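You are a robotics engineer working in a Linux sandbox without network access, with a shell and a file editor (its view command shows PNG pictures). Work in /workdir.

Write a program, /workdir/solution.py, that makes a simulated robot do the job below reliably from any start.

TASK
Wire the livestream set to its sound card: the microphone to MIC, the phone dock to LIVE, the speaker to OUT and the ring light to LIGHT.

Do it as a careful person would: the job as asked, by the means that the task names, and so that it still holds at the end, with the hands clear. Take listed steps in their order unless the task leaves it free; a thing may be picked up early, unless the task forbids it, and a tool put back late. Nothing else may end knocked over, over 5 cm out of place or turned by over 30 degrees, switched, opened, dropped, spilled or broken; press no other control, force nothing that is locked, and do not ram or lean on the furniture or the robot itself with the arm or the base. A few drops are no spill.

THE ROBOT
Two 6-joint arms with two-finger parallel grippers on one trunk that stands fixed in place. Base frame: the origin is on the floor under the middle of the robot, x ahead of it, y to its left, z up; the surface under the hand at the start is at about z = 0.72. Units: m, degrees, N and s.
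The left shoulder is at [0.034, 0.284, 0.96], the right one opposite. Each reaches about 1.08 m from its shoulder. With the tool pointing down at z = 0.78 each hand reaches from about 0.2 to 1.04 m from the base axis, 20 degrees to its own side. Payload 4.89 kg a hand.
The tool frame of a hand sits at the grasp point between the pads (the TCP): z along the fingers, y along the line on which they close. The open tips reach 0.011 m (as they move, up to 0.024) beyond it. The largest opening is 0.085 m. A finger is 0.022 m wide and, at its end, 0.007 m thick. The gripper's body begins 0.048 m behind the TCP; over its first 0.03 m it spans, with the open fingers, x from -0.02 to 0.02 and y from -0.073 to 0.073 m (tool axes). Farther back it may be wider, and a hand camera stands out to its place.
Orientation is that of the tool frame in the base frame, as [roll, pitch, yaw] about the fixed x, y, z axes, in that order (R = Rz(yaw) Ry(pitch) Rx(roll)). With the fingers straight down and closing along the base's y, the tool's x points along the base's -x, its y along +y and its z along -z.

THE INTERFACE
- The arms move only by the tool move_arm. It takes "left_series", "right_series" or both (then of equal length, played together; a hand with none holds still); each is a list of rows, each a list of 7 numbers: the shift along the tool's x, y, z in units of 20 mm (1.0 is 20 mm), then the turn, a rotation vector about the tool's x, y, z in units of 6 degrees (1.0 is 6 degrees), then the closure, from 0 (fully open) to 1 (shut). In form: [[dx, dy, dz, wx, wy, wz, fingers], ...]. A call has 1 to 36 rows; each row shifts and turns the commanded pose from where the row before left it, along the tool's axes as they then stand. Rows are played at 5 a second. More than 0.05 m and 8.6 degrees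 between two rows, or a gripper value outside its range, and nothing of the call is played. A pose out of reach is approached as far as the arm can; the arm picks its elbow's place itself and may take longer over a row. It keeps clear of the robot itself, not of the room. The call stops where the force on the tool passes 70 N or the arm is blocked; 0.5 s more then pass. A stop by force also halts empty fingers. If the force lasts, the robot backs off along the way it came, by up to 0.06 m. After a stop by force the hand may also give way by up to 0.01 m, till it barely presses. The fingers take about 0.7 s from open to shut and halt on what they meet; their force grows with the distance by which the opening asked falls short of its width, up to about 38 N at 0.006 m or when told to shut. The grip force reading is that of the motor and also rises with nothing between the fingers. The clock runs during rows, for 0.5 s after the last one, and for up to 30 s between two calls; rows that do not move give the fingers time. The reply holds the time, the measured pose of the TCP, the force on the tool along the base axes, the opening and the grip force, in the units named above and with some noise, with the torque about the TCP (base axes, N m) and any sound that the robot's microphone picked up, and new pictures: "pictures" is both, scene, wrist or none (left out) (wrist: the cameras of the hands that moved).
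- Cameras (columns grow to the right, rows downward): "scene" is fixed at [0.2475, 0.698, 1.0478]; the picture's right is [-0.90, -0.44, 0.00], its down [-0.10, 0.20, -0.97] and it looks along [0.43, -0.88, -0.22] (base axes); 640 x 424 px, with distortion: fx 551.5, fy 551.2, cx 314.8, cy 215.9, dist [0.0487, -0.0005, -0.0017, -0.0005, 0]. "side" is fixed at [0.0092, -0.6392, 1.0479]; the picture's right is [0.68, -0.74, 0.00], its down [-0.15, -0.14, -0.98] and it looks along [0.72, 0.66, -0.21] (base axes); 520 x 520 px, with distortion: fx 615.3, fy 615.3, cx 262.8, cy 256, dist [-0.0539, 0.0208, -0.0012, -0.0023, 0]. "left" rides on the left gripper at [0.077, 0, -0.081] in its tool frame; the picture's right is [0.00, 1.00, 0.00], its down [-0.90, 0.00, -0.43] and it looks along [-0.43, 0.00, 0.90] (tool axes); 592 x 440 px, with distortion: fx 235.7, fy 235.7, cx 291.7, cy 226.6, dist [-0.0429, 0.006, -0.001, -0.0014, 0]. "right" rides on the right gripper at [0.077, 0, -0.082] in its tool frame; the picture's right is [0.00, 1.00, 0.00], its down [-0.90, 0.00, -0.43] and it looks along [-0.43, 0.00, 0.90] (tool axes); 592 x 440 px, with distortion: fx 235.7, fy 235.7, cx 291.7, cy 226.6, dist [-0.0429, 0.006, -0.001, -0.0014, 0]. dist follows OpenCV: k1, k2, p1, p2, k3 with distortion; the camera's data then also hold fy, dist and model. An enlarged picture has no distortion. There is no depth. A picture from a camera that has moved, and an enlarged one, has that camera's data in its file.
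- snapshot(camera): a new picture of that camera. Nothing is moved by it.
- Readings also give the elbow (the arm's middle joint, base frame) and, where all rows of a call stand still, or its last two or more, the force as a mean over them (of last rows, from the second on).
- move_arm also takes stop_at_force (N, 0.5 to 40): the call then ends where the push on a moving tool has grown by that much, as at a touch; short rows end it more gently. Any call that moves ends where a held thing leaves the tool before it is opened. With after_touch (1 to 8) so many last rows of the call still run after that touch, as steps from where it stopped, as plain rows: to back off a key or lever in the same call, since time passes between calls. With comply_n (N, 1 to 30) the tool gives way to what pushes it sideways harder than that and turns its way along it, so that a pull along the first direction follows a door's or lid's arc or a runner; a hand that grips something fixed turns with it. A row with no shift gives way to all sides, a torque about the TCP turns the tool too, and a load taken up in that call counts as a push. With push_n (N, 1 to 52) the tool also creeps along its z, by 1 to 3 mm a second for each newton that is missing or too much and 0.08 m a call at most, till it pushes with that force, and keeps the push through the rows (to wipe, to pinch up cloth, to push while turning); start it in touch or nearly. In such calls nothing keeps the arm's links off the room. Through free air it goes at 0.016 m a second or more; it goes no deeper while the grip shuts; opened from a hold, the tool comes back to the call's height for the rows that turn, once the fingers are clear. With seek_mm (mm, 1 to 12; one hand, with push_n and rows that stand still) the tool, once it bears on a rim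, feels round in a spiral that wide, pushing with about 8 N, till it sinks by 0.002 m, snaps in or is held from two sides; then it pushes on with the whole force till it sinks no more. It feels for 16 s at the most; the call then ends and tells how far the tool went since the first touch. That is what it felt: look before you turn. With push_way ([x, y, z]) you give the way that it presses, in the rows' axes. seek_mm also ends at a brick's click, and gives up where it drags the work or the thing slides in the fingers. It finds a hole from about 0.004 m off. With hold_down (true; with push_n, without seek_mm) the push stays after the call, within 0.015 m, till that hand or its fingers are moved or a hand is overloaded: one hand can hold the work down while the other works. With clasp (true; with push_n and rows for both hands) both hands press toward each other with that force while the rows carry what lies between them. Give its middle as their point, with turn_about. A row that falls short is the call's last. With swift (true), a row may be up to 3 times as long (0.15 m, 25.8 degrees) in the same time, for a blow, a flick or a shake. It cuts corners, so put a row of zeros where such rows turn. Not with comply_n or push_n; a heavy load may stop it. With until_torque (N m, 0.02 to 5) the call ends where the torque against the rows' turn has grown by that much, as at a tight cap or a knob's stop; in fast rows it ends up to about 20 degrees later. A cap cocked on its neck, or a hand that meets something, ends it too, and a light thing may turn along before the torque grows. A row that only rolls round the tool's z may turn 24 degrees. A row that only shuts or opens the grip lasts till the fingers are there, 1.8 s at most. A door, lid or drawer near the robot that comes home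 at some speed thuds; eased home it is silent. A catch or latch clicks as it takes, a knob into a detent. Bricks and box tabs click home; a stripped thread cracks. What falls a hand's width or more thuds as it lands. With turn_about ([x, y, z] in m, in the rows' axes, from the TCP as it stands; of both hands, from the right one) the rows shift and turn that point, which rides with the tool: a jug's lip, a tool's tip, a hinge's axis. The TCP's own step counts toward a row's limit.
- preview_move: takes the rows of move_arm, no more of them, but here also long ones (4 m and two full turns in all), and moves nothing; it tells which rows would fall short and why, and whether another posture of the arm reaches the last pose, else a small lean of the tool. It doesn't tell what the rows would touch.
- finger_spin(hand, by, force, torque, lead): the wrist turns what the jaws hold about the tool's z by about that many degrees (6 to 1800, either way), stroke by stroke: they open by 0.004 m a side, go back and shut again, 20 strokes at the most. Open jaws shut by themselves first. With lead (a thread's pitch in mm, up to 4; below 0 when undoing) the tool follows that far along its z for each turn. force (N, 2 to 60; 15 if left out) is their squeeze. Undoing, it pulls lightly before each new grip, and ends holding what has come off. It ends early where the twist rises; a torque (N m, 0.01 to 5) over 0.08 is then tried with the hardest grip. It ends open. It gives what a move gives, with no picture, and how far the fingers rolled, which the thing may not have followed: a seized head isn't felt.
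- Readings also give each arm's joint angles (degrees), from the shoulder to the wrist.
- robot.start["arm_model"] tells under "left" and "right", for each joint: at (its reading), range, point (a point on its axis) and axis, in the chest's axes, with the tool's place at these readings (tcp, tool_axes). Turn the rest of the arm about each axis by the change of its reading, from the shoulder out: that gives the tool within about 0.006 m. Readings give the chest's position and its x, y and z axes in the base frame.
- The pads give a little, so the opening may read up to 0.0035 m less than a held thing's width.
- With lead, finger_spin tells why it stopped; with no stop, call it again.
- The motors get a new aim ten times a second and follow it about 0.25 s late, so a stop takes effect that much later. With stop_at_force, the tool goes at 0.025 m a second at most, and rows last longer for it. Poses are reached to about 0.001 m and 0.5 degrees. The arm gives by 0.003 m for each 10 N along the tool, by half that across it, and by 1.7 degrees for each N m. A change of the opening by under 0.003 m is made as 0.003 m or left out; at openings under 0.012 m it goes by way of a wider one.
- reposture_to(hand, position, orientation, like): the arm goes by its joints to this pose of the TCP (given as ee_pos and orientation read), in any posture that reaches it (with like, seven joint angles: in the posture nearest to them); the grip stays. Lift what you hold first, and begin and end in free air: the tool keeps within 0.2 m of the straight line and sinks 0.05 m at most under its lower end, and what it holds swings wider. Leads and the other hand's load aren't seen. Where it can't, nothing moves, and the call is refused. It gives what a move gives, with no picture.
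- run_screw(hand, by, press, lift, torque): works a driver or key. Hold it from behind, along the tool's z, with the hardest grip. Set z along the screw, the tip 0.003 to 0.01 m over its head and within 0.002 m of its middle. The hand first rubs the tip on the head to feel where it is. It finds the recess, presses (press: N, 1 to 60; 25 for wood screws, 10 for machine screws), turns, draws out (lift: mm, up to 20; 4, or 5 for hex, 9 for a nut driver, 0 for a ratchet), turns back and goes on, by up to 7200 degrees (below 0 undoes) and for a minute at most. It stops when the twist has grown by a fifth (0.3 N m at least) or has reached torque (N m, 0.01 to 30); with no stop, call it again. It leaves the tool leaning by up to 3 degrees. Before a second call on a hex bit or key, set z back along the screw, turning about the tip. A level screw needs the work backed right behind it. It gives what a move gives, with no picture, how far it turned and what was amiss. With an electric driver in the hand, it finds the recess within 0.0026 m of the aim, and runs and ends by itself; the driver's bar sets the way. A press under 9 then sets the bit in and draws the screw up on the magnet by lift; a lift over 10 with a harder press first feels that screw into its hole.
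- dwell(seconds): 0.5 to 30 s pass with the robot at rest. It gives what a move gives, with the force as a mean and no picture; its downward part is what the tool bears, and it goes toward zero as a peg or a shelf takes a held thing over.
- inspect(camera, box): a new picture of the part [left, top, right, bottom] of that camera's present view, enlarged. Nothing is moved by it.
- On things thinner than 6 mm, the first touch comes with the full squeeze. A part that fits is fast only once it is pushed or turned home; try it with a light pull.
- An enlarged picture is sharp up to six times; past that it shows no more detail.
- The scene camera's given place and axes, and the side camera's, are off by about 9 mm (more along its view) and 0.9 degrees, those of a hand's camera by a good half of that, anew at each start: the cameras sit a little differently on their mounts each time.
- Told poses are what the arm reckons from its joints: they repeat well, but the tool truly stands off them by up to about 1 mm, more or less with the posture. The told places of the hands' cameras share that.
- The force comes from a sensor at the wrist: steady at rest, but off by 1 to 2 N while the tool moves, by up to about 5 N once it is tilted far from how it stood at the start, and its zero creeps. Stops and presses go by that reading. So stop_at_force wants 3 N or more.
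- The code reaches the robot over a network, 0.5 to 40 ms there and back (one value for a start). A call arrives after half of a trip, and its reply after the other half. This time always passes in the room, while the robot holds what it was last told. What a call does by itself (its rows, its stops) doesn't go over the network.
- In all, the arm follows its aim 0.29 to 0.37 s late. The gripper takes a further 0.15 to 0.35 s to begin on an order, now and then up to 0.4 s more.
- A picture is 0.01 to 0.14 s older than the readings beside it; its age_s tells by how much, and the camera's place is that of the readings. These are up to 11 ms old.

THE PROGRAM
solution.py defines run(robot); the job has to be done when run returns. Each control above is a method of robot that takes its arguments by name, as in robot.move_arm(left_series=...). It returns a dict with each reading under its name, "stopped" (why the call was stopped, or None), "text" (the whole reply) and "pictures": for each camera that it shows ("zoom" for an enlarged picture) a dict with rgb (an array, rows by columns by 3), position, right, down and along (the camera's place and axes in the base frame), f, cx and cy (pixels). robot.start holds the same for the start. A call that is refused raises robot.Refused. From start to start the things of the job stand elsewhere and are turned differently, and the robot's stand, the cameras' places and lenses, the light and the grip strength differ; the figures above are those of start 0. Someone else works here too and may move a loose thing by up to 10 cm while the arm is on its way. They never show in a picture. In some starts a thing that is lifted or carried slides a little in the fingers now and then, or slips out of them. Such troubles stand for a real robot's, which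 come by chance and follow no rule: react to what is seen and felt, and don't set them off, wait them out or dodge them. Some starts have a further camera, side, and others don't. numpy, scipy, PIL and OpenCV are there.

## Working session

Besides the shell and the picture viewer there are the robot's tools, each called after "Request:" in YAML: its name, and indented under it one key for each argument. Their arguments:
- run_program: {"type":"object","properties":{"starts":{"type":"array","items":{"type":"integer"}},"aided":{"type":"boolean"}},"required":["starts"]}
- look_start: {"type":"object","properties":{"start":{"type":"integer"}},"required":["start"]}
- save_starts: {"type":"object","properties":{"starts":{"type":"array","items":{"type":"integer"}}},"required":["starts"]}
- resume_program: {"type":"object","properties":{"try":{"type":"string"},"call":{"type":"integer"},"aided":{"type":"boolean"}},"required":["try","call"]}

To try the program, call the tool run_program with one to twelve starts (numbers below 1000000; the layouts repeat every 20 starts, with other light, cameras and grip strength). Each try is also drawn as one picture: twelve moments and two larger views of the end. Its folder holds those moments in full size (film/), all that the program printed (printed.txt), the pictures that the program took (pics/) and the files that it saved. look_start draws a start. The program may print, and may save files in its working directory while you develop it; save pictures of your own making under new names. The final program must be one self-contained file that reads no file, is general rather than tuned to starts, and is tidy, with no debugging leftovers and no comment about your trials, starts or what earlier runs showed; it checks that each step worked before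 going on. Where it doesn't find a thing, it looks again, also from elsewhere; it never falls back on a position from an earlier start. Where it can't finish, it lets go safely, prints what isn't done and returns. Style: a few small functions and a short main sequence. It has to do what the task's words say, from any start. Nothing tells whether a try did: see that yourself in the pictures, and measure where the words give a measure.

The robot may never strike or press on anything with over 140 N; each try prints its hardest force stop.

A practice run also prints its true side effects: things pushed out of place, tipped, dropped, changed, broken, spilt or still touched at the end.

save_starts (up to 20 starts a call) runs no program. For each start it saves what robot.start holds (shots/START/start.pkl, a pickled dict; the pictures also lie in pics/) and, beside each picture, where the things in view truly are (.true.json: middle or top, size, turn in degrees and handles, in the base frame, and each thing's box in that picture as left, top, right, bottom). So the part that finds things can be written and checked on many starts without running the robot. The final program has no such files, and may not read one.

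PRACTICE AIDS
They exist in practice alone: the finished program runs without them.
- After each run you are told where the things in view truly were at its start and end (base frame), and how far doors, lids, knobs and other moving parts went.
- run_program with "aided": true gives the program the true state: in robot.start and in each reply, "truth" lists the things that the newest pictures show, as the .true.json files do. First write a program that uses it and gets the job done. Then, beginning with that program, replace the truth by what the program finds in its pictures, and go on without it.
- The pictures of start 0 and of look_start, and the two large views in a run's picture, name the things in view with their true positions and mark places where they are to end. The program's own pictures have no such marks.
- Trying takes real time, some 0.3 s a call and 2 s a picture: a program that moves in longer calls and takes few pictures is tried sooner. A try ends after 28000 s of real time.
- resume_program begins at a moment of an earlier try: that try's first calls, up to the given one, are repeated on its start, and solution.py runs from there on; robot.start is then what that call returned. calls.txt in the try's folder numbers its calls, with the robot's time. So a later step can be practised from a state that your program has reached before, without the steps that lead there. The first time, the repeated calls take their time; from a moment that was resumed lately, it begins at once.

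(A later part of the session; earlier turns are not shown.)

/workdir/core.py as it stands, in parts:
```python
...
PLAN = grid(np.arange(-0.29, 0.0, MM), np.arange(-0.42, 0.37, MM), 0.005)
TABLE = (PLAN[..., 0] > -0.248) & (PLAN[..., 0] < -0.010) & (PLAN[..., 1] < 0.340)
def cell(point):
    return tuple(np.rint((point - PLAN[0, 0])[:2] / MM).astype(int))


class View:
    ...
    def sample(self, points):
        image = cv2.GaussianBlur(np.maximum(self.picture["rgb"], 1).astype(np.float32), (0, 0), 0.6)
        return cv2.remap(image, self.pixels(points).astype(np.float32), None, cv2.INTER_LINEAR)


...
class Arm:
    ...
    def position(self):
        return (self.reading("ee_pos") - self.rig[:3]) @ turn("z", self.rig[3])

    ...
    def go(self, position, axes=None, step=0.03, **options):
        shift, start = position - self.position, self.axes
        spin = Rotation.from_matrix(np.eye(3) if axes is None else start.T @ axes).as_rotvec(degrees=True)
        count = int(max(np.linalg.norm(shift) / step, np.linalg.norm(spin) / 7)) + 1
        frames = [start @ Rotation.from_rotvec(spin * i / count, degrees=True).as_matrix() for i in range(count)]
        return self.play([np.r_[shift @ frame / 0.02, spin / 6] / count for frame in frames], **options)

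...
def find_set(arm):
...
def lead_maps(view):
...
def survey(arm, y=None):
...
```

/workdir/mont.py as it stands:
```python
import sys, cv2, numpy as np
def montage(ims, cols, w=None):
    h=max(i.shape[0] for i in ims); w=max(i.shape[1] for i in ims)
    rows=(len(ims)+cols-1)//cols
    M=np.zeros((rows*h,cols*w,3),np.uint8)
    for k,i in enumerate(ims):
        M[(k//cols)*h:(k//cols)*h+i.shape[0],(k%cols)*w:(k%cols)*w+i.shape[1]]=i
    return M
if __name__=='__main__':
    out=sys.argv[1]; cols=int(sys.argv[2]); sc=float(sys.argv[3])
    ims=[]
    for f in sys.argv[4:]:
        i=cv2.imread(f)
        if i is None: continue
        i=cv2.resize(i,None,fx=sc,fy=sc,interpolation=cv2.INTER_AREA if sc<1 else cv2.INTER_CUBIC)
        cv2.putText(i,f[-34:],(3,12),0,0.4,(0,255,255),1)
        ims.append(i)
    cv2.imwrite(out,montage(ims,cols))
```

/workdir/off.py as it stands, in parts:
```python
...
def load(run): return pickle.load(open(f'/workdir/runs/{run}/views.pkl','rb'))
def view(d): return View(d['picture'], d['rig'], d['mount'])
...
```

```bash
cd /workdir && cat core.py && cat debug.py && cat off.py
```

```text
"""Wires the livestream set to its sound card with the right hand.

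Work is done in the set's frame: the origin is on the table under the MUSIC socket,
x points into the sockets, y along the set toward the microphone, z up. Units: m, degrees, N.
"""
from collections import namedtuple

import cv2
import numpy as np
from scipy.optimize import least_squares
from scipy.spatial.transform import Rotation

Plug = namedtuple("Plug", "colour width height pin")
Spot = namedtuple("Spot", "point heading")

JACK = Plug("red", 0.015, 0.015, 0.030)
USB_C = Plug("white", 0.014, 0.010, 0.0065)
MINI_JACK = Plug("yellow", 0.012, 0.012, 0.014)
USB_A = Plug("black", 0.017, 0.011, 0.010)
BARREL = Plug("black", 0.012, 0.012, 0.010)
BODY = 0.028

LEADS = [{"MIC": JACK, "microphone": JACK},
         {"dock": USB_C, "LIVE": USB_C},
         {"speaker": MINI_JACK, "OUT": MINI_JACK},
         {"LIGHT": USB_A, "ring light": BARREL}]

TABLE_Z = 0.72
SOCKET_Z = 0.036
SOCKET_Y = {"microphone": 0.250, "dock": 0.152, "MIC": 0.072, "LIVE": 0.036, "MUSIC": 0.0,
            "OUT": -0.036, "LIGHT": -0.072, "speaker": -0.155, "ring light": -0.252}
DISC_RADIUS = 0.010
PADS = np.array([(0.0275, 0.036 * i, 0.061) for i in range(-2, 3)])
PAD_HUES = [50, 123, 276, 196, 7]

LOOKOUTS = [(0.68, -0.05), (0.55, -0.15), (0.80, -0.15), (0.55, 0.15), (0.55, -0.35)]
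PAD_VIEWS = [(0.0, 0.20, 0, -10), (0.0, 0.16, 35, 15), (0.0, 0.16, -35, 15), (0.0, 0.14, 0, 45)]
DISC_VIEWS = [(0.17, 0.11, -35, 30), (0.10, 0.08, 0, 10), (0.03, 0.11, 40, 30), (0.0, 0.12, 0, 45),
              (-0.05, 0.11, -40, 30), (-0.12, 0.08, 0, 10), (-0.18, 0.11, 35, 30)]
LEAN = 15
MM = 0.001
X, Y, Z = np.eye(3)


class Trouble(Exception):
    """A step did not work."""


# ---------------------------------------------------------------- geometry

def turn(axes, degrees):
    return Rotation.from_euler(axes, degrees, degrees=True).as_matrix()


def tool(heading=0.0, lean=0.0):
    return turn("yz", [-lean, heading]) @ np.diag([-1.0, 1.0, -1.0])


def socket(name):
    return np.array([0.0, SOCKET_Y[name], SOCKET_Z])


def grid(xs, ys, z):
    return np.stack(np.meshgrid(xs, ys, z, indexing="ij"), -1).squeeze()


def ramp(value, low, high):
    return np.clip((value - low) / (high - low), 0, 1).astype(np.float32)


PLAN = grid(np.arange(-0.29, 0.0, MM), np.arange(-0.42, 0.37, MM), 0.005)
TABLE = (PLAN[..., 0] > -0.248) & (PLAN[..., 0] < -0.010) & (PLAN[..., 1] < 0.340)


def cell(point):
    return tuple(np.rint((point - PLAN[0, 0])[:2] / MM).astype(int))


class View:
    def __init__(self, picture, rig=np.zeros(4), mount=np.zeros(6)):
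        self.picture = picture
        told = np.column_stack([picture["right"], picture["down"], picture["along"]])
        frame = turn("z", rig[3])
        self.position = (picture["position"] + told @ mount[:3] - rig[:3]) @ frame
        self.axes = frame.T @ told @ turn("xyz", mount[3:])

    def pixels(self, points):
        p = self.picture
        local = (points - self.position) @ self.axes
        x, y = np.moveaxis(local[..., :2] / np.maximum(local[..., 2:], MM), -1, 0)
        k1, k2, p1, p2, _ = p.get("dist", np.zeros(5))
        r2 = x * x + y * y
        gain = 1 + k1 * r2 + k2 * r2 * r2
        u = p["f"] * (x * gain + 2 * p1 * x * y + p2 * (r2 + 2 * x * x)) + p["cx"]
        v = p["f"] * (y * gain + 2 * p2 * x * y + p1 * (r2 + 2 * y * y)) + p["cy"]
        return np.stack([u, v], -1)

    def sample(self, points):
        image = cv2.GaussianBlur(np.maximum(self.picture["rgb"], 1).astype(np.float32), (0, 0), 0.6)
        return cv2.remap(image, self.pixels(points).astype(np.float32), None, cv2.INTER_LINEAR)


# ---------------------------------------------------------------- the arm

class Arm:
    def __init__(self, robot, side):
        self.robot, self.side, self.reply = robot, side, robot.start
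        self.rig, self.mount, self.closure = np.zeros(4), np.zeros(6), 0.0

    def reading(self, name):
        return np.array(self.reply[f"{self.side}_{name}"])

    @property
    def position(self):
        return (self.reading("ee_pos") - self.rig[:3]) @ turn("z", self.rig[3])

    @property
    def axes(self):
        return turn("z", -self.rig[3]) @ turn("xyz", self.reading("orientation"))

    @property
    def force(self):
        return self.reading("force") @ turn("z", self.rig[3])

    def play(self, rows, **options):
        for i in range(0, len(rows), 36):
            series = [[*map(float, row), self.closure] for row in rows[i:i + 36]]
            self.reply = self.robot.move_arm(**{f"{self.side}_series": series}, **options)
            if self.reply["stopped"]:
                return False
        return True

    def go(self, position, axes=None, step=0.03, **options):
        shift, start = position - self.position, self.axes
        spin = Rotation.from_matrix(np.eye(3) if axes is None else start.T @ axes).as_rotvec(degrees=True)
        count = int(max(np.linalg.norm(shift) / step, np.linalg.norm(spin) / 7)) + 1
        frames = [start @ Rotation.from_rotvec(spin * i / count, degrees=True).as_matrix() for i in range(count)]
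        return self.play([np.r_[shift @ frame / 0.02, spin / 6] / count for frame in frames], **options)

    def feel(self, position, axes=None, limit=8):
        return self.go(position, axes, step=0.01, stop_at_force=limit)

    def grip(self, opening):
        self.closure = 1 - opening / 0.085
        self.play(np.zeros((4, 6)))
        return float(self.reading("finger_gap"))

    def look(self, box=None):
        if box is None:
            picture = self.robot.snapshot(camera=self.side)["pictures"][self.side]
        else:
            picture = self.robot.inspect(camera=self.side, box=box)["pictures"]["zoom"]
        return View(picture, self.rig, self.mount)


# ---------------------------------------------------------------- finding the set

def find_pads(picture):
    """The sound card's five coloured pads in the base frame, or None."""
    view, step = View(picture), 0.002
    span = np.arange(-0.6, 0.6, step)
    points = grid(view.position[0] + 0.2 + span, view.position[1] + span, TABLE_Z + PADS[0, 2])
    hue, saturation, value = np.moveaxis(cv2.cvtColor(view.sample(points) / 255, cv2.COLOR_RGB2HSV), -1, 0)
    vivid = ramp(saturation * value, 0, 0.15)
    pads = [cv2.blur(vivid * (np.abs((hue - pad + 180) % 360 - 180) < 22), (7, 7)) for pad in PAD_HUES]
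    middles = np.argwhere(pads[2] >= 0.5 * pads[2].max())[:5000, None]
    across = turn("z", np.arange(360))[:, :2, 1] / step
    places = [np.rint(middles + y * across).astype(int).clip(0, len(span) - 1).reshape(-1, 2) for y in PADS[:, 1]]
    scores = np.prod([pad[tuple(at.T)] for pad, at in zip(pads, places)], 0)
    if scores.max() < 0.2:
        return None
    near = [np.linalg.norm(points - points[tuple(at[scores.argmax()])], axis=-1) < 0.02 for at in places]
    return np.array([np.average(points[m], 0, pad[m] ** 2) for pad, m in zip(pads, near)])


def find_disc(view, name):
    """The pixel at the middle of the disc around a socket, or None."""
    sight = socket(name) - view.position
    if sight[0] < 0.5 * np.linalg.norm(sight):
        return None
    step, half = 0.00025, 48
    radius = np.hypot(*np.mgrid[-half:half + 1, -half:half + 1]) * step
    disc = ((radius < DISC_RADIUS) != (name == "dock")).astype(np.float32)
    rim = (np.abs(radius - DISC_RADIUS) < 0.002).astype(np.float32)
    span = np.arange(-0.02, 0.02, step)
    points = socket(name) + grid(0.0, span, span)
    scores = cv2.matchTemplate(view.sample(points).mean(-1), disc, cv2.TM_CCOEFF_NORMED, mask=rim)
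    scores[~(np.abs(scores) < 1)] = 0
    i, j = np.unravel_index(scores.argmax(), scores.shape)
    return view.pixels(points[i + half, j + half]) if scores[i, j] > 0.72 else None


def sight_pads(view):
    pads = find_pads(view.picture)
    return [] if pads is None else list(zip(PADS, View(view.picture).pixels(pads)))


def sight_discs(view):
    found = [(socket(name), find_disc(view, name)) for name in SOCKET_Y]
    return [(point, pixel) for point, pixel in found if pixel is not None]


def calibrate(arm, poses, sight):
    """Fits the set's place and the camera's true mount to landmarks; returns how many of them agree."""
    seen = []
    for y, z, heading, lean in poses:
        arm.go([0, y, z] + turn("z", heading) @ [-0.1, 0, 0], tool(heading, lean))
        view = arm.look()
        seen += [(view.picture, point, pixel) for point, pixel in sight(view)]

    def misfit(x):
        errors = [View(picture, x[:4], x[4:]).pixels(point) - pixel for picture, point, pixel in seen]
        return np.r_[np.ravel(errors), x[4:7] / 0.01, x[7:]]

    fit = least_squares(misfit, np.r_[arm.rig, arm.mount], loss="soft_l1", f_scale=0.5, x_scale="jac")
    arm.rig, arm.mount = fit.x[:4], fit.x[4:]
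    agreeing = np.sum(np.hypot(*fit.fun[:-6].reshape(-1, 2).T) < 1.5)
    note("calibrated", agreeing, len(seen), fit.fun[:-6].std(), arm.rig, arm.mount)
    return agreeing


def find_set(arm):
    for x, y in LOOKOUTS:
        arm.rig, arm.mount = np.zeros(4), np.zeros(6)
        arm.go(np.r_[arm.position[:2], 1.1])
        arm.go([x, y, 1.1], tool())
        pads = find_pads(arm.look().picture)
        if pads is None:
            continue
        across = pads[-1] - pads[0]
        heading = np.degrees(np.arctan2(-across[0], across[1]))
        arm.rig = np.r_[pads[2] - turn("z", heading) @ PADS[2], heading]
        arm.go([-0.1, 0, 0.38], tool())
        if calibrate(arm, PAD_VIEWS, sight_pads) >= 10 and calibrate(arm, DISC_VIEWS, sight_discs) >= 20:
            return
    raise Trouble("the sound card was not found")


# ---------------------------------------------------------------- finding plugs and cables

def lead_maps(view):
    plan = view.sample(PLAN)
    seen = TABLE & (cv2.erode(plan[..., 0], np.ones((5, 5))) > 0)
    bare = np.where(seen[..., None], plan, np.median(plan[seen], 0)).astype(np.uint8)
    r, g, b = np.moveaxis(np.log((plan + 8) / (cv2.medianBlur(bare, 51) + 8.0)), -1, 0)
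    light, grey = (r + g + b) / 3, cv2.GaussianBlur((r + b) / 2 - g, (0, 0), 0.8)
    plain = ramp(grey, 0.02, 0.06) * ramp(r - b, 0.3, 0.2)
    maps = {"red": ramp(r - g, 0.35, 0.75),
            "yellow": ramp(g - b, 0.25, 0.55) * ramp(r - g, 0.8, 0.5) * ramp(light, -0.9, -0.6),
            "white": plain * ramp(light, -0.05, 0.1) * ramp(r - b, 0.14, 0.08),
            "black": plain * ramp(light, -0.25, -0.5)}
    return {colour: cover * seen for colour, cover in maps.items()}


def stencil(heading, *boxes):
    span = np.arange(-45, 46) * MM
    along, across = np.moveaxis(grid(span, span, 0.0) @ turn("z", heading)[:, :2], -1, 0)
    total = 0
    for weight, back, front, inner, outer in boxes:
        inside = (ramp(np.minimum(along - back, front - along), -MM / 2, MM / 2)
                  * ramp(np.minimum(np.abs(across) - inner, outer - np.abs(across)), -MM / 2, MM / 2))
        total = total + weight * inside / inside.sum()
    return total


def find_plugs(maps, plug):
    half, side = BODY / 2, plug.width / 2
    headings = np.arange(-180, 180, 5)
    scores = np.stack([cv2.filter2D(maps[plug.colour], -1, stencil(
        heading, (0.8, -half, half, -1, side), (0.2, -half - 0.02, -half, -1, 0.002),
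        (-0.6, -half, half, side + MM, side + 0.004), (-0.2, half + MM, half + 0.006, -1, side),
        (-0.2, -half - 0.005, -half - MM, 0.0045, side + 0.002))) for heading in headings])
    best, found = scores.max(0), []
    while best.max() > 0.55 and len(found) < 2:
        i, j = np.unravel_index(best.argmax(), best.shape)
        found.append(Spot(PLAN[i, j] * [1, 1, 0], headings[scores[:, i, j].argmax()]))
        note("  plug", plug.colour, best.max(), *found[-1])
        best[np.linalg.norm(PLAN - PLAN[i, j], axis=-1) < 0.02] = 0
    return found


def crowding(cover, heading, inner, outer):
    return cv2.filter2D(cover, -1, stencil(heading, (1, -0.02, 0.014, inner, outer)))


def arches(maps, wired):
    zone = np.zeros(TABLE.shape, np.uint8)
    for lead in wired:
        colour = next(iter(lead.values())).colour
        ends = [cell(socket(name)) for name in lead]
        cable = np.argwhere(cv2.blur(maps[colour], (3, 3)) > 0.7)
        cable = cable[np.abs(cable[:, 1] - np.mean(ends, 0)[1]) < 130]
        cv2.fillConvexPoly(zone, cv2.convexHull(np.vstack([cable, ends])[:, ::-1].astype(np.int32)), 1)
    return cv2.distanceTransform(1 - zone, cv2.DIST_L2, 3) * MM


def survey(arm, y=None):
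    arm.go(np.r_[arm.position[:2], max(arm.position[2], 0.1)])
    if y is None:
        arm.go([-0.11, -0.03, 0.25], tool())
        return lead_maps(arm.look())
    arm.go([-0.083, y, 0.2], tool())
    return lead_maps(arm.look([126, 0, 458, 248]))


# ---------------------------------------------------------------- handling leads

def grasp_pose(spot):
    axes = tool(spot.heading, LEAN)
    heel = spot.point + turn("z", spot.heading) @ [-0.012, 0, 0.001]
    return heel - axes @ [0.011, 0, 0.024], axes


def take(arm, spot, width):
    position, axes = grasp_pose(spot)
    arm.closure = 1 - (width + 0.011) / 0.085
    arm.go(position + 0.07 * Z - 0.03 * X * (spot.point[0] > -0.06), axes)
    arm.go(position + 0.045 * Z)
    if not arm.feel(position + 0.002 * Z, axes, 4):
        raise Trouble("something is in the fingers' way")
    arm.go(position, axes)
    gap = arm.grip(0)
    note("  took", gap, arm.position - position, arm.force)
    if abs(gap - width) > 0.002:
        raise Trouble(f"the fingers closed to {gap:.4f} m instead of {width} m")
    return position, axes


def let_go(arm):
    arm.grip(min(0.085, float(arm.reading("finger_gap")) + 0.008))
    arm.feel(arm.position - 0.05 * arm.axes[:, 2])


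def free_spots(maps, plug, heading, wired, own):
    others = sum(cover for colour, cover in maps.items() if colour != plug.colour)
    side = plug.width / 2
    load = crowding(others, heading, side + MM, side + 0.016)
    if own:
        load += crowding(maps[plug.colour], heading, side + 0.004, side + 0.016)
    return (load < 0.015) & (arches(maps, wired) > 0.02)


def drag_free(arm, maps, plug, spot, wired, anchor):
    cover = maps[plug.colour]
    room = arches(maps, wired)
    goals = free_spots(maps, plug, 0, wired, False) & (room > 0.035)
    goals = cv2.erode(goals.astype(np.uint8), np.ones((17, 17))) > 0
    goals &= (PLAN[..., 0] > -0.2) & (PLAN[..., 0] < -0.06) & (np.abs(PLAN[..., 1]) < 0.3)
    if anchor is not None:
        goals &= np.linalg.norm(PLAN - anchor, axis=-1) < 0.2
    shifts = (PLAN[goals] - spot.point) * [1, 1, 0]
    shifts = shifts[np.linalg.norm(shifts, axis=1) > 0.02]
    if not len(shifts):
        raise Trouble("no free place for the plug")
    shift = shifts[np.argmin(np.linalg.norm(shifts * [1, 2, 0], axis=1) + 3 * shifts[:, 0].clip(0))]
    behind = spot.point - turn("z", spot.heading) @ [0.04, 0, 0]
    holds = []
    for heading in range(-90, 90, 10):
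        line = cv2.filter2D(cover, -1, stencil(heading, (1, -0.012, 0.012, -1, 0.0015)))
        load = crowding(sum(maps.values()), heading, 0.005, 0.017)
        fits = (line > 0.6) & (load < 0.015) & (room > 0.025)
        cost = np.where(fits, np.linalg.norm(PLAN - behind, axis=-1) - 0.02 * line, 1)
        at = np.unravel_index(cost.argmin(), cost.shape)
        holds.append((cost[at], heading, at))
    cost, heading, at = min(holds)
    if cost > 0.15:
        raise Trouble("no free stretch of cable")
    note("  drag", PLAN[at], heading, "by", shift)
    position, axes = take(arm, Spot(PLAN[at] * [1, 1, 0], heading), 0.004)
    for offset in (0.006 * Z, shift * X + 0.006 * Z, shift + 0.006 * Z, shift + MM * Z):
        if not arm.feel(position + offset, limit=6):
            break
    let_go(arm)


def insert(arm, name, plug, tip):
    axes = tool(0, LEAN)
    mouth = socket(name) - axes @ tip
    over = mouth - 0.008 * X + 0.025 * Z
    path = [(np.r_[arm.position[:2], over[2]], None), (over, axes), (mouth - 0.008 * X, axes)]
    if not all(arm.feel(*pose) for pose in path):
        raise Trouble("the lead caught on the way")
    arm.go(mouth - 0.004 * X, axes)
    held_picture(arm, "pre")
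    arm.play(np.zeros((3, 6)), push_n=28, seek_mm=3, push_way=(X @ axes).tolist())
    note("  seek", arm.position - mouth, arm.force, said(arm))
    home = "snap" in arm.reply["text"]
    arm.go(arm.position + arm.force[0] * 0.00015 * X)
    note("  relaxed", arm.position - mouth, arm.force)
    if not home:
        arm.go(mouth - 0.008 * X, step=0.005)
        raise Trouble("the plug did not go in")


def plug_in(arm, name, lead, wired, done):
    plug = lead[name]
    other, = set(lead) - {name}
    spots = find_plugs(survey(arm), USB_A if plug is BARREL else plug)
    if not spots:
        raise Trouble("the plug was not seen")
    if other not in done and lead[other] == plug:
        spots.sort(key=lambda spot: spot.point[1] * (SOCKET_Y[other] - SOCKET_Y[name]))
    maps = survey(arm, spots[0].point[1])
    close = [spot for spot in find_plugs(maps, plug) if np.linalg.norm(spot.point - spots[0].point) < 0.02]
    if not close:
        raise Trouble("the plug was not seen from close by")
    spot = close[0]
    plan_picture(maps, spot)
    if abs(spot.heading) > 100 or not free_spots(maps, plug, spot.heading, wired, True)[cell(spot.point)]:
        drag_free(arm, maps, plug, spot, wired, socket(other) if other in done else None)
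        return False
    take(arm, spot, plug.width)
    held_picture(arm, "took")
    tip = spot.point + turn("z", spot.heading) @ [BODY / 2 + plug.pin, 0, plug.height / 2]
    insert(arm, name, plug, (tip - arm.position) @ arm.axes * [1, 0, 1])
    let_go(arm)
    return True


def recover(arm):
    if arm.closure == 1 and arm.reading("finger_gap") > 0.002:
        arm.feel(np.r_[arm.position[:2], 0.08])
        arm.feel([-0.15, arm.position[1], 0.08], tool(0, LEAN))
        arm.feel([-0.15, arm.position[1], 0.028], limit=4)
    let_go(arm)


def run(robot):
    spare, arm = Arm(robot, "left"), Arm(robot, "right")
    spare.go(np.r_[spare.position[:2], 1.12])
    spare.go([0.35, 0.55, 1.12])
    find_set(arm)
    done = set()
    for i, lead in enumerate(LEADS):
        for name in lead:
            for _ in range(5):
                try:
                    note(name)
                    if plug_in(arm, name, lead, LEADS[:i], done):
                        done.add(name)
                        break
                except Trouble as trouble:
                    note("  TROUBLE", trouble, arm.reply["stopped"])
                    recover(arm)
    survey(arm)
    print("not done:", [name for lead in LEADS for name in lead if name not in done])


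# ---- development aids
import pickle as _pickle
_LOG = open("log.txt", "w"); _VIEWS = []; _ROBOT = []
def note(*a):
    np.set_printoptions(precision=4, suppress=True, linewidth=200)
    print(f"[{len(_VIEWS):3d}]", *[round(float(x), 4) if isinstance(x, (float, np.floating)) else x for x in a], file=_LOG, flush=True)
def said(arm):
    return [l for l in arm.reply["text"].split("\n") if not l.startswith(("left", "right", "chest", "t:"))]
_look = Arm.look
def _logged(self, box=None):
    view = _look(self, box)
    _VIEWS.append(dict(picture=view.picture, rig=self.rig, mount=self.mount, position=self.position, axes=self.axes, truth=_ROBOT[0].last.get("truth"), tag=""))
    return view
Arm.look = _logged
def held_picture(arm, tag):
    arm.look([236, 205, 348, 325]); _VIEWS[-1]["tag"] = tag
def plan_picture(maps, spot):
    _VIEWS[-1]["tag"] = "close"; _VIEWS[-1]["spot"] = tuple(spot)
class _Spy:
    def __init__(s, robot): s.robot, s.start, s.last, s.calls = robot, robot.start, robot.start, 0
    def __getattr__(s, name):
        def call(**k):
            s.last = getattr(s.robot, name)(**k); s.calls += 1
            if s.last.get("stopped"): note("     stop in call", s.calls, s.last["stopped"][:110])
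            return s.last
        return call
_run = run
def run(robot):
    _ROBOT.append(_Spy(robot))
    try: _run(_ROBOT[0])
    finally: _pickle.dump(_VIEWS, open("views.pkl", "wb"))
import pickle, sys, time
exec(open('/workdir/core.py').read())
np.set_printoptions(precision=4, suppress=True, linewidth=200)
def note(*a): print(*a)
def load(run): return pickle.load(open(f'/workdir/runs/{run}/views.pkl','rb'))
def view(d): return View(d['picture'], d['rig'], d['mount'])
from mont import montage
```

```bash
cd /workdir && ls runs runs/010_start0 && cat runs/010_start0/log.txt | cut -c1-220 | tail -80
```

```text
runs:
003_start0
004_start0
005_start0
006_start0
007_start0
008_start1
008_start3
008_start5
008_start6
009_start0
010_start0

runs/010_start0:
calls.txt
film
film.png
log.txt
pics
printed.txt
solution.py
views.pkl
[ 21]   plug white 0.8996 [-0.089  0.021  0.   ] 10
[ 21]   plug white 0.7236 [-0.111  0.112  0.   ] 10
[ 22]   plug white 0.8538 [-0.088  0.02   0.   ] 5
[ 22]   plug white 0.614 [-0.1    0.112  0.   ] 5
[ 22]   drag [-0.14   0.108  0.005] 10 by [-0.052 -0.005  0.   ]
[ 22]   took 0.0031 [-0.      0.0001  0.    ] [-0.2 -0.2 -0.3]
[ 22] dock
[ 23]   plug white 0.9189 [-0.089  0.021  0.   ] 10
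[ 23]   plug white 0.913 [-0.152  0.113  0.   ] 20
[ 24]   plug white 0.8571 [-0.089  0.02   0.   ] 5
[ 24]   plug white 0.8403 [-0.151  0.113  0.   ] 15
[ 24]   took 0.0139 [0.     0.     0.0002] [-0.5  0.1  0.1]
[ 26]      stop in call 105 stopped in row 3 (right hand): it sank and bears again, or is held from two sides; the commanded pose is now t
[ 26]   seek [0.0099 0.0001 0.0017] [-2.7001  0.9998  1.9   ] ['the right tool went since the first touch: [0.0065, -0.0005, 0.0016]', 'heard: snap', 'stopped in row 3 (right hand): it sank and bears again, or is held fr
[ 26]   relaxed [0.0098 0.0001 0.0016] [-1.6     0.2999  2.    ]
[ 26] LIVE
[ 27]   plug white 0.8633 [-0.08   0.025  0.   ] -30
[ 27]   plug white 0.6435 [-0.025  0.173  0.   ] 0
[ 28]   plug white 0.8583 [-0.082  0.025  0.   ] -35
[ 28]   plug white 0.5768 [-0.025  0.171  0.   ] 0
[ 28]   took 0.0139 [0.0001 0.0004 0.0002] [-0.3  0.6  0.1]
[ 30]      stop in call 126 stopped in row 3 (right hand): it sank and bears again, or is held from two sides; the commanded pose is now t
[ 30]   seek [0.0103 0.0004 0.0023] [-2.1     0.1999  0.3   ] ['the right tool went since the first touch: [0.0076, 0.0004, 0.0023]', 'heard: snap', 'stopped in row 3 (right hand): it sank and bears again, or is held fro
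[ 30]   relaxed [0.0103 0.0004 0.0022] [-1.2     0.1999  0.2   ]
[ 30] speaker
[ 31]   plug yellow 0.8492 [-0.107 -0.135  0.   ] -30
[ 31]   plug yellow 0.8247 [-0.058 -0.057  0.   ] -30
[ 32]   plug yellow 0.9148 [-0.107 -0.135  0.   ] -30
[ 32]   plug yellow 0.8683 [-0.058 -0.057  0.   ] -30
[ 32]   took 0.012 [-0.0002 -0.     -0.0006] [-0.6  0.3  0. ]
[ 34]      stop in call 147 stopped in row 3 (right hand): it sank and bears again, or is held from two sides; the commanded pose is now t
[ 34]   seek [0.0197 0.0003 0.0007] [-1.1     0.4999  0.2   ] ['the right tool went since the first touch: [0.0116, -0.0002, 0.0006]', 'heard: snap', 'stopped in row 3 (right hand): it sank and bears again, or is held fr
[ 34]   relaxed [0.0196 0.0003 0.0007] [-0.5  0.5  0. ]
[ 34] OUT
[ 35]   plug yellow 0.7348 [-0.053 -0.061  0.   ] 5
[ 36]   plug yellow 0.7823 [-0.052 -0.061  0.   ] 5
[ 36]   drag [-0.09  -0.065  0.005] 10 by [-0.02  0.    0.  ]
[ 36]   took 0.0031 [ 0.     -0.0005  0.0001] [-0.4  0.6 -0.2]
[ 36] OUT
[ 37]   plug yellow 0.7264 [-0.072 -0.055  0.   ] 15
[ 38]   plug yellow 0.7845 [-0.071 -0.054  0.   ] 15
[ 38]   took 0.012 [-0.0001  0.     -0.0001] [-0.7  0.6 -0.4]
[ 40]      stop in call 185 stopped in row 3 (right hand): it sank and bears again, or is held from two sides; the commanded pose is now t
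[ 40]   seek [0.0209 0.0003 0.0007] [-1.7     0.4999 -0.6   ] ['the right tool went since the first touch: [0.0105, 0.0004, 0.0004]', 'heard: snap', 'stopped in row 3 (right hand): it sank and bears again, or is held fro
[ 40]   relaxed [0.0209 0.0003 0.0007] [-0.9     0.4999 -0.6   ]
[ 40] LIGHT
[ 41]   plug black 0.6361 [-0.07 -0.24  0.  ] 10
[ 42]   TROUBLE the plug was not seen from close by None
[ 42] LIGHT
[ 43]   plug black 0.656 [-0.07  -0.239  0.   ] 10
[ 44]   TROUBLE the plug was not seen from close by None
[ 44] LIGHT
[ 45]   plug black 0.6324 [-0.07 -0.24  0.  ] 10
[ 46]   TROUBLE the plug was not seen from close by None
[ 46] LIGHT
[ 47]   plug black 0.6335 [-0.07  -0.239  0.   ] 10
[ 48]   TROUBLE the plug was not seen from close by None
[ 48] LIGHT
[ 49]   plug black 0.629 [-0.07  -0.239  0.   ] 10
[ 50]   TROUBLE the plug was not seen from close by None
[ 50] ring light
[ 51]   plug black 0.6429 [-0.07  -0.239  0.   ] 10
[ 52]   plug black 0.6678 [-0.046 -0.327  0.   ] 15
[ 52]   TROUBLE the plug was not seen from close by None
[ 52] ring light
[ 53]   plug black 0.6575 [-0.07  -0.239  0.   ] 10
[ 54]   plug black 0.654 [-0.047 -0.327  0.   ] 15
[ 54]   TROUBLE the plug was not seen from close by None
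[ 54] ring light
[ 55]   plug black 0.6423 [-0.07  -0.239  0.   ] 10
[ 56]   plug black 0.6634 [-0.046 -0.327  0.   ] 15
[ 56]   TROUBLE the plug was not seen from close by None
[ 56] ring light
[ 57]   plug black 0.6561 [-0.07  -0.239  0.   ] 10
[ 58]   plug black 0.6692 [-0.046 -0.327  0.   ] 15
[ 58]   TROUBLE the plug was not seen from close by None
[ 58] ring light
[ 59]   plug black 0.6543 [-0.07  -0.239  0.   ] 10
[ 60]   plug black 0.6723 [-0.046 -0.327  0.   ] 15
[ 60]   TROUBLE the plug was not seen from close by None
```

```bash
cd /workdir && cat mont.py && cat > t1.py <<'E'
exec(open('off.py').read())
V=load('010_start0')
ims=[]
for k in (40,41,51):
    d=V[k]; v=view(d)
    cv2.imwrite(f'v/raw{k}.png', d['picture']['rgb'][...,::-1])
    plan=v.sample(PLAN); m=lead_maps(v)
    cv2.imwrite(f'v/plan{k}.png', np.vstack([plan[::-1,::-1,::-1], np.dstack([m['black']*255]*3)[::-1,::-1]]))
print([ (t['name'],t.get('middle')) for t in V[40]['truth']])
E
python3 t1.py; python3 mont.py v/m.png 2 1.2 v/raw40.png v/raw41.png v/plan40.png v/plan41.png
```

```text
import sys, cv2, numpy as np
def montage(ims, cols, w=None):
    h=max(i.shape[0] for i in ims); w=max(i.shape[1] for i in ims)
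    rows=(len(ims)+cols-1)//cols
    M=np.zeros((rows*h,cols*w,3),np.uint8)
    for k,i in enumerate(ims):
        M[(k//cols)*h:(k//cols)*h+i.shape[0],(k%cols)*w:(k%cols)*w+i.shape[1]]=i
    return M
if __name__=='__main__':
    out=sys.argv[1]; cols=int(sys.argv[2]); sc=float(sys.argv[3])
    ims=[]
    for f in sys.argv[4:]:
        i=cv2.imread(f)
        if i is None: continue
        i=cv2.resize(i,None,fx=sc,fy=sc,interpolation=cv2.INTER_AREA if sc<1 else cv2.INTER_CUBIC)
        cv2.putText(i,f[-34:],(3,12),0,0.4,(0,255,255),1)
        ims.append(i)
    cv2.imwrite(out,montage(ims,cols))
[('red lead', None), ('red plug', None), ('red plug', None), ('white lead', None), ('white plug', None), ('white plug', None), ('yellow lead', None), ('yellow plug', None), ('yellow plug', None), ('black lead', None), ('black plug', None), ('black plug', None), ('phin leaflet', None)][ WARN:0@0.491] global loadsave.cpp:1063 imwrite_ Unsupported depth image for selected encoder is fallbacked to CV_8U.
```

View /workdir/v/m.png

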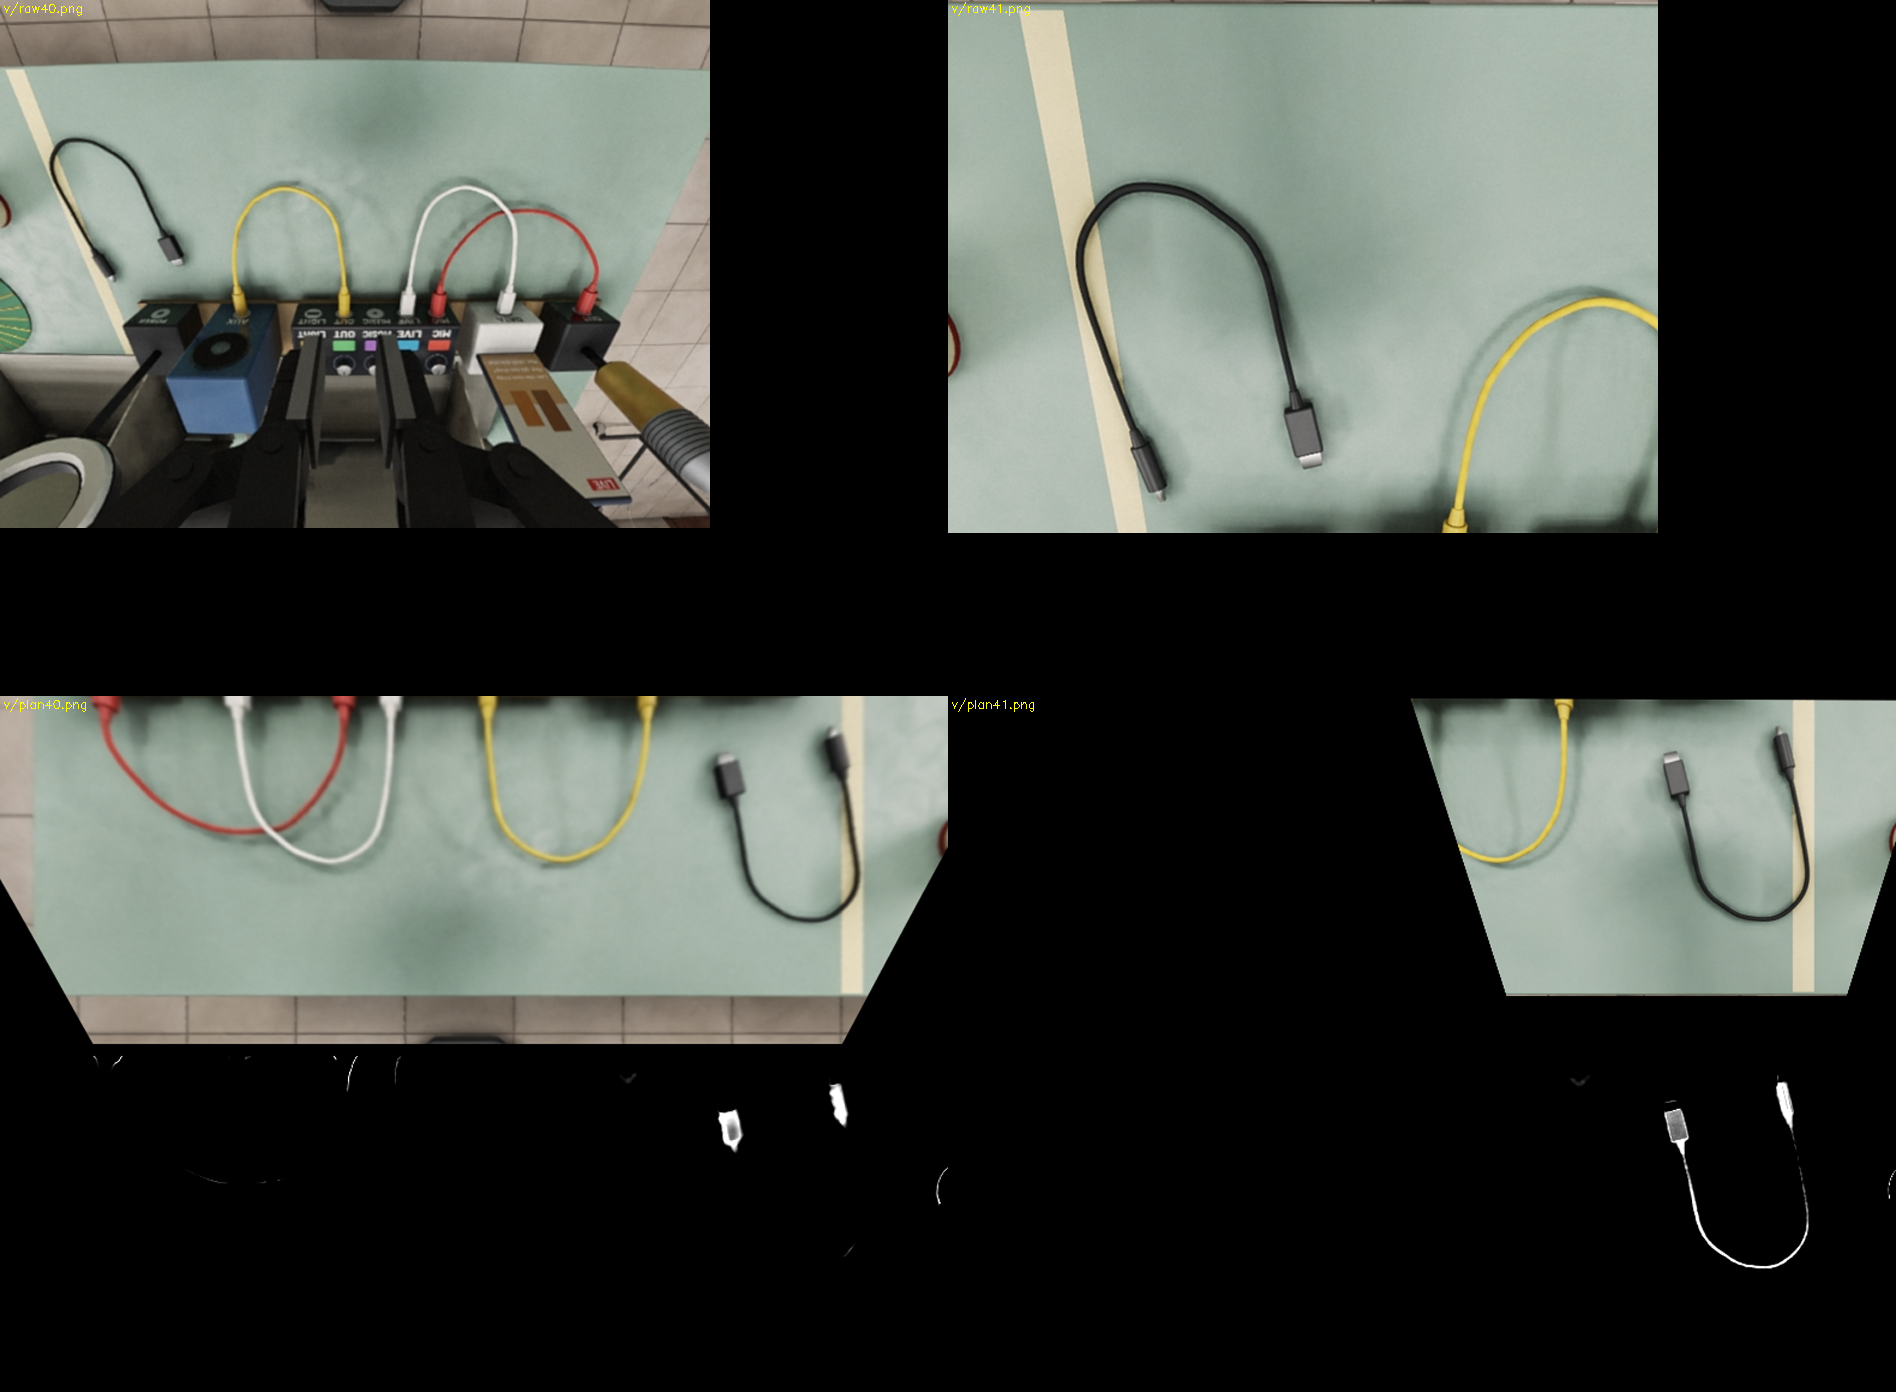

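```bash
cd /workdir && cat > t1.py <<'E'
exec(open('off.py').read())
import glob
V=load('010_start0')
def chans(view):
    plan = view.sample(PLAN)
    seen = TABLE & (cv2.erode(plan[..., 0], np.ones((5, 5))) > 0)
    bare = np.where(seen[..., None], plan, np.median(plan[seen], 0)).astype(np.uint8)
    r, g, b = np.moveaxis(np.log((plan + 8) / (cv2.medianBlur(bare, 51) + 8.0)), -1, 0)
    return plan,r,g,b,seen
print(V[40]['truth'][10])
for k in (40,41):
    plan,r,g,b,seen=chans(view(V[k]))
    i,j=cell(np.array([-0.07,-0.239,0]))
    print(np.rint(plan[i,j-14:j+15:2]).T)
    print(((r+g+b)/3)[i,j-14:j+15:2].round(2)); print(((r+b)/2-g)[i,j-14:j+15:2].round(2)); print((r-b)[i,j-14:j+15:2].round(2))
    i,j=cell(np.array([-0.12,-0.248,0]))
    print(np.rint(plan[i,j-7:j+8]).T)
    print(((r+g+b)/3)[i,j-7:j+8].round(2)); print(((r+b)/2-g)[i,j-7:j+8].round(2)); print((r-b)[i,j-7:j+8].round(2))
E
python3 t1.py
```

```text
{'name': 'black plug', 'centre': [0.676, -0.246, 0.725], 'size': [0.017, 0.011, 0.037], 'yaw': -76.0, 'tilt': 90, 'foot_top_z': [0.72, 0.731]}
[[168. 153. 117.  92.  92.  94.  94.  92.  89.  72.  40.  18.  18.  46.  88.]
 [181. 163. 122.  93.  92.  92.  93.  92.  89.  72.  41.  21.  23.  54. 100.]
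 [171. 155. 117.  92.  92.  93.  93.  92.  89.  72.  41.  19.  20.  48.  91.]]
[ 0.01 -0.07 -0.3  -0.49 -0.44 -0.4  -0.38 -0.39 -0.42 -0.61 -1.11 -1.69 -1.65 -0.95 -0.38]
[-0.    0.01  0.02  0.05  0.07  0.09  0.09  0.09  0.09  0.08  0.07  0.01 -0.04 -0.02 -0.01]
[-0.    0.    0.01  0.03  0.03  0.04  0.04  0.04  0.04  0.03  0.02  0.01 -0.01 -0.   -0.01]
[[173. 170. 166. 149. 120.  83.  46.  37.  45.  66.  87.  98. 106. 112. 120.]
 [186. 184. 180. 161. 129.  90.  51.  43.  53.  75.  97. 111. 120. 128. 136.]
 [177. 175. 170. 153. 123.  85.  47.  39.  47.  68.  89. 101. 110. 116. 124.]]
[ 0.01  0.01 -0.01 -0.12 -0.32 -0.66 -1.18 -1.34 -1.17 -0.85 -0.6  -0.49 -0.41 -0.35 -0.3 ]
[ 0.    0.01  0.    0.01  0.01 -0.   -0.02 -0.04 -0.04 -0.03 -0.02 -0.03 -0.03 -0.04 -0.03]
[-0.   -0.   -0.01 -0.    0.    0.   -0.01 -0.02 -0.02 -0.01 -0.   -0.01 -0.01 -0.01 -0.01]
[[163. 157. 151. 136.  95. 107. 109. 110. 110. 108. 108.  91.  76. 122. 136.]
 [177. 171. 166. 145.  95. 107. 108. 109. 109. 107. 108.  90.  83. 135. 149.]
 [166. 160. 155. 138.  95. 105. 107. 107. 108. 106. 107.  90.  77. 125. 139.]]
[-0.04 -0.06 -0.06 -0.15 -0.5  -0.38 -0.37 -0.36 -0.36 -0.37 -0.37 -0.53 -0.66 -0.21 -0.12]
[-0.01 -0.01 -0.01  0.01  0.07  0.06  0.08  0.07  0.06  0.07  0.06  0.07 -0.01 -0.02 -0.  ]
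[-0.   -0.   -0.01  0.    0.02  0.03  0.04  0.04  0.04  0.03  0.03  0.03 -0.   -0.01 -0.  ]
[[137. 130. 125. 119.  60.  40.  32.  33.  74.  85.  88.  96. 104. 110. 116.]
 [153. 146. 140. 131.  67.  42.  33.  37.  82.  95. 100. 107. 117. 125. 132.]
 [143. 135. 130. 123.  63.  41.  32.  34.  76.  88.  91.  99. 107. 113. 120.]]
[-0.02 -0.07 -0.11 -0.16 -0.78 -1.16 -1.35 -1.3  -0.59 -0.47 -0.43 -0.36 -0.28 -0.23 -0.17]
[ 0.01 -0.    0.    0.02  0.02  0.07  0.06  0.02  0.   -0.01 -0.01  0.   -0.   -0.01 -0.01]
[-0.01 -0.01 -0.    0.    0.    0.01  0.02  0.02  0.01 -0.   -0.    0.    0.01  0.01  0.  ]
```

```bash
cd /workdir && cp core.py core_v1.py && cat > survey_main.py <<'E'

def run(robot):
    spare, arm = Arm(robot, "left"), Arm(robot, "right")
    spare.go(np.r_[spare.position[:2], 1.12])
    spare.go([0.35, 0.55, 1.12])
    find_set(arm)
    survey(arm)
    for y in (0.2, 0.07, -0.06, -0.19, -0.3):
        survey(arm, y)
E
cat core.py survey_main.py debug.py > solution.py
```

```text
(no output)
```

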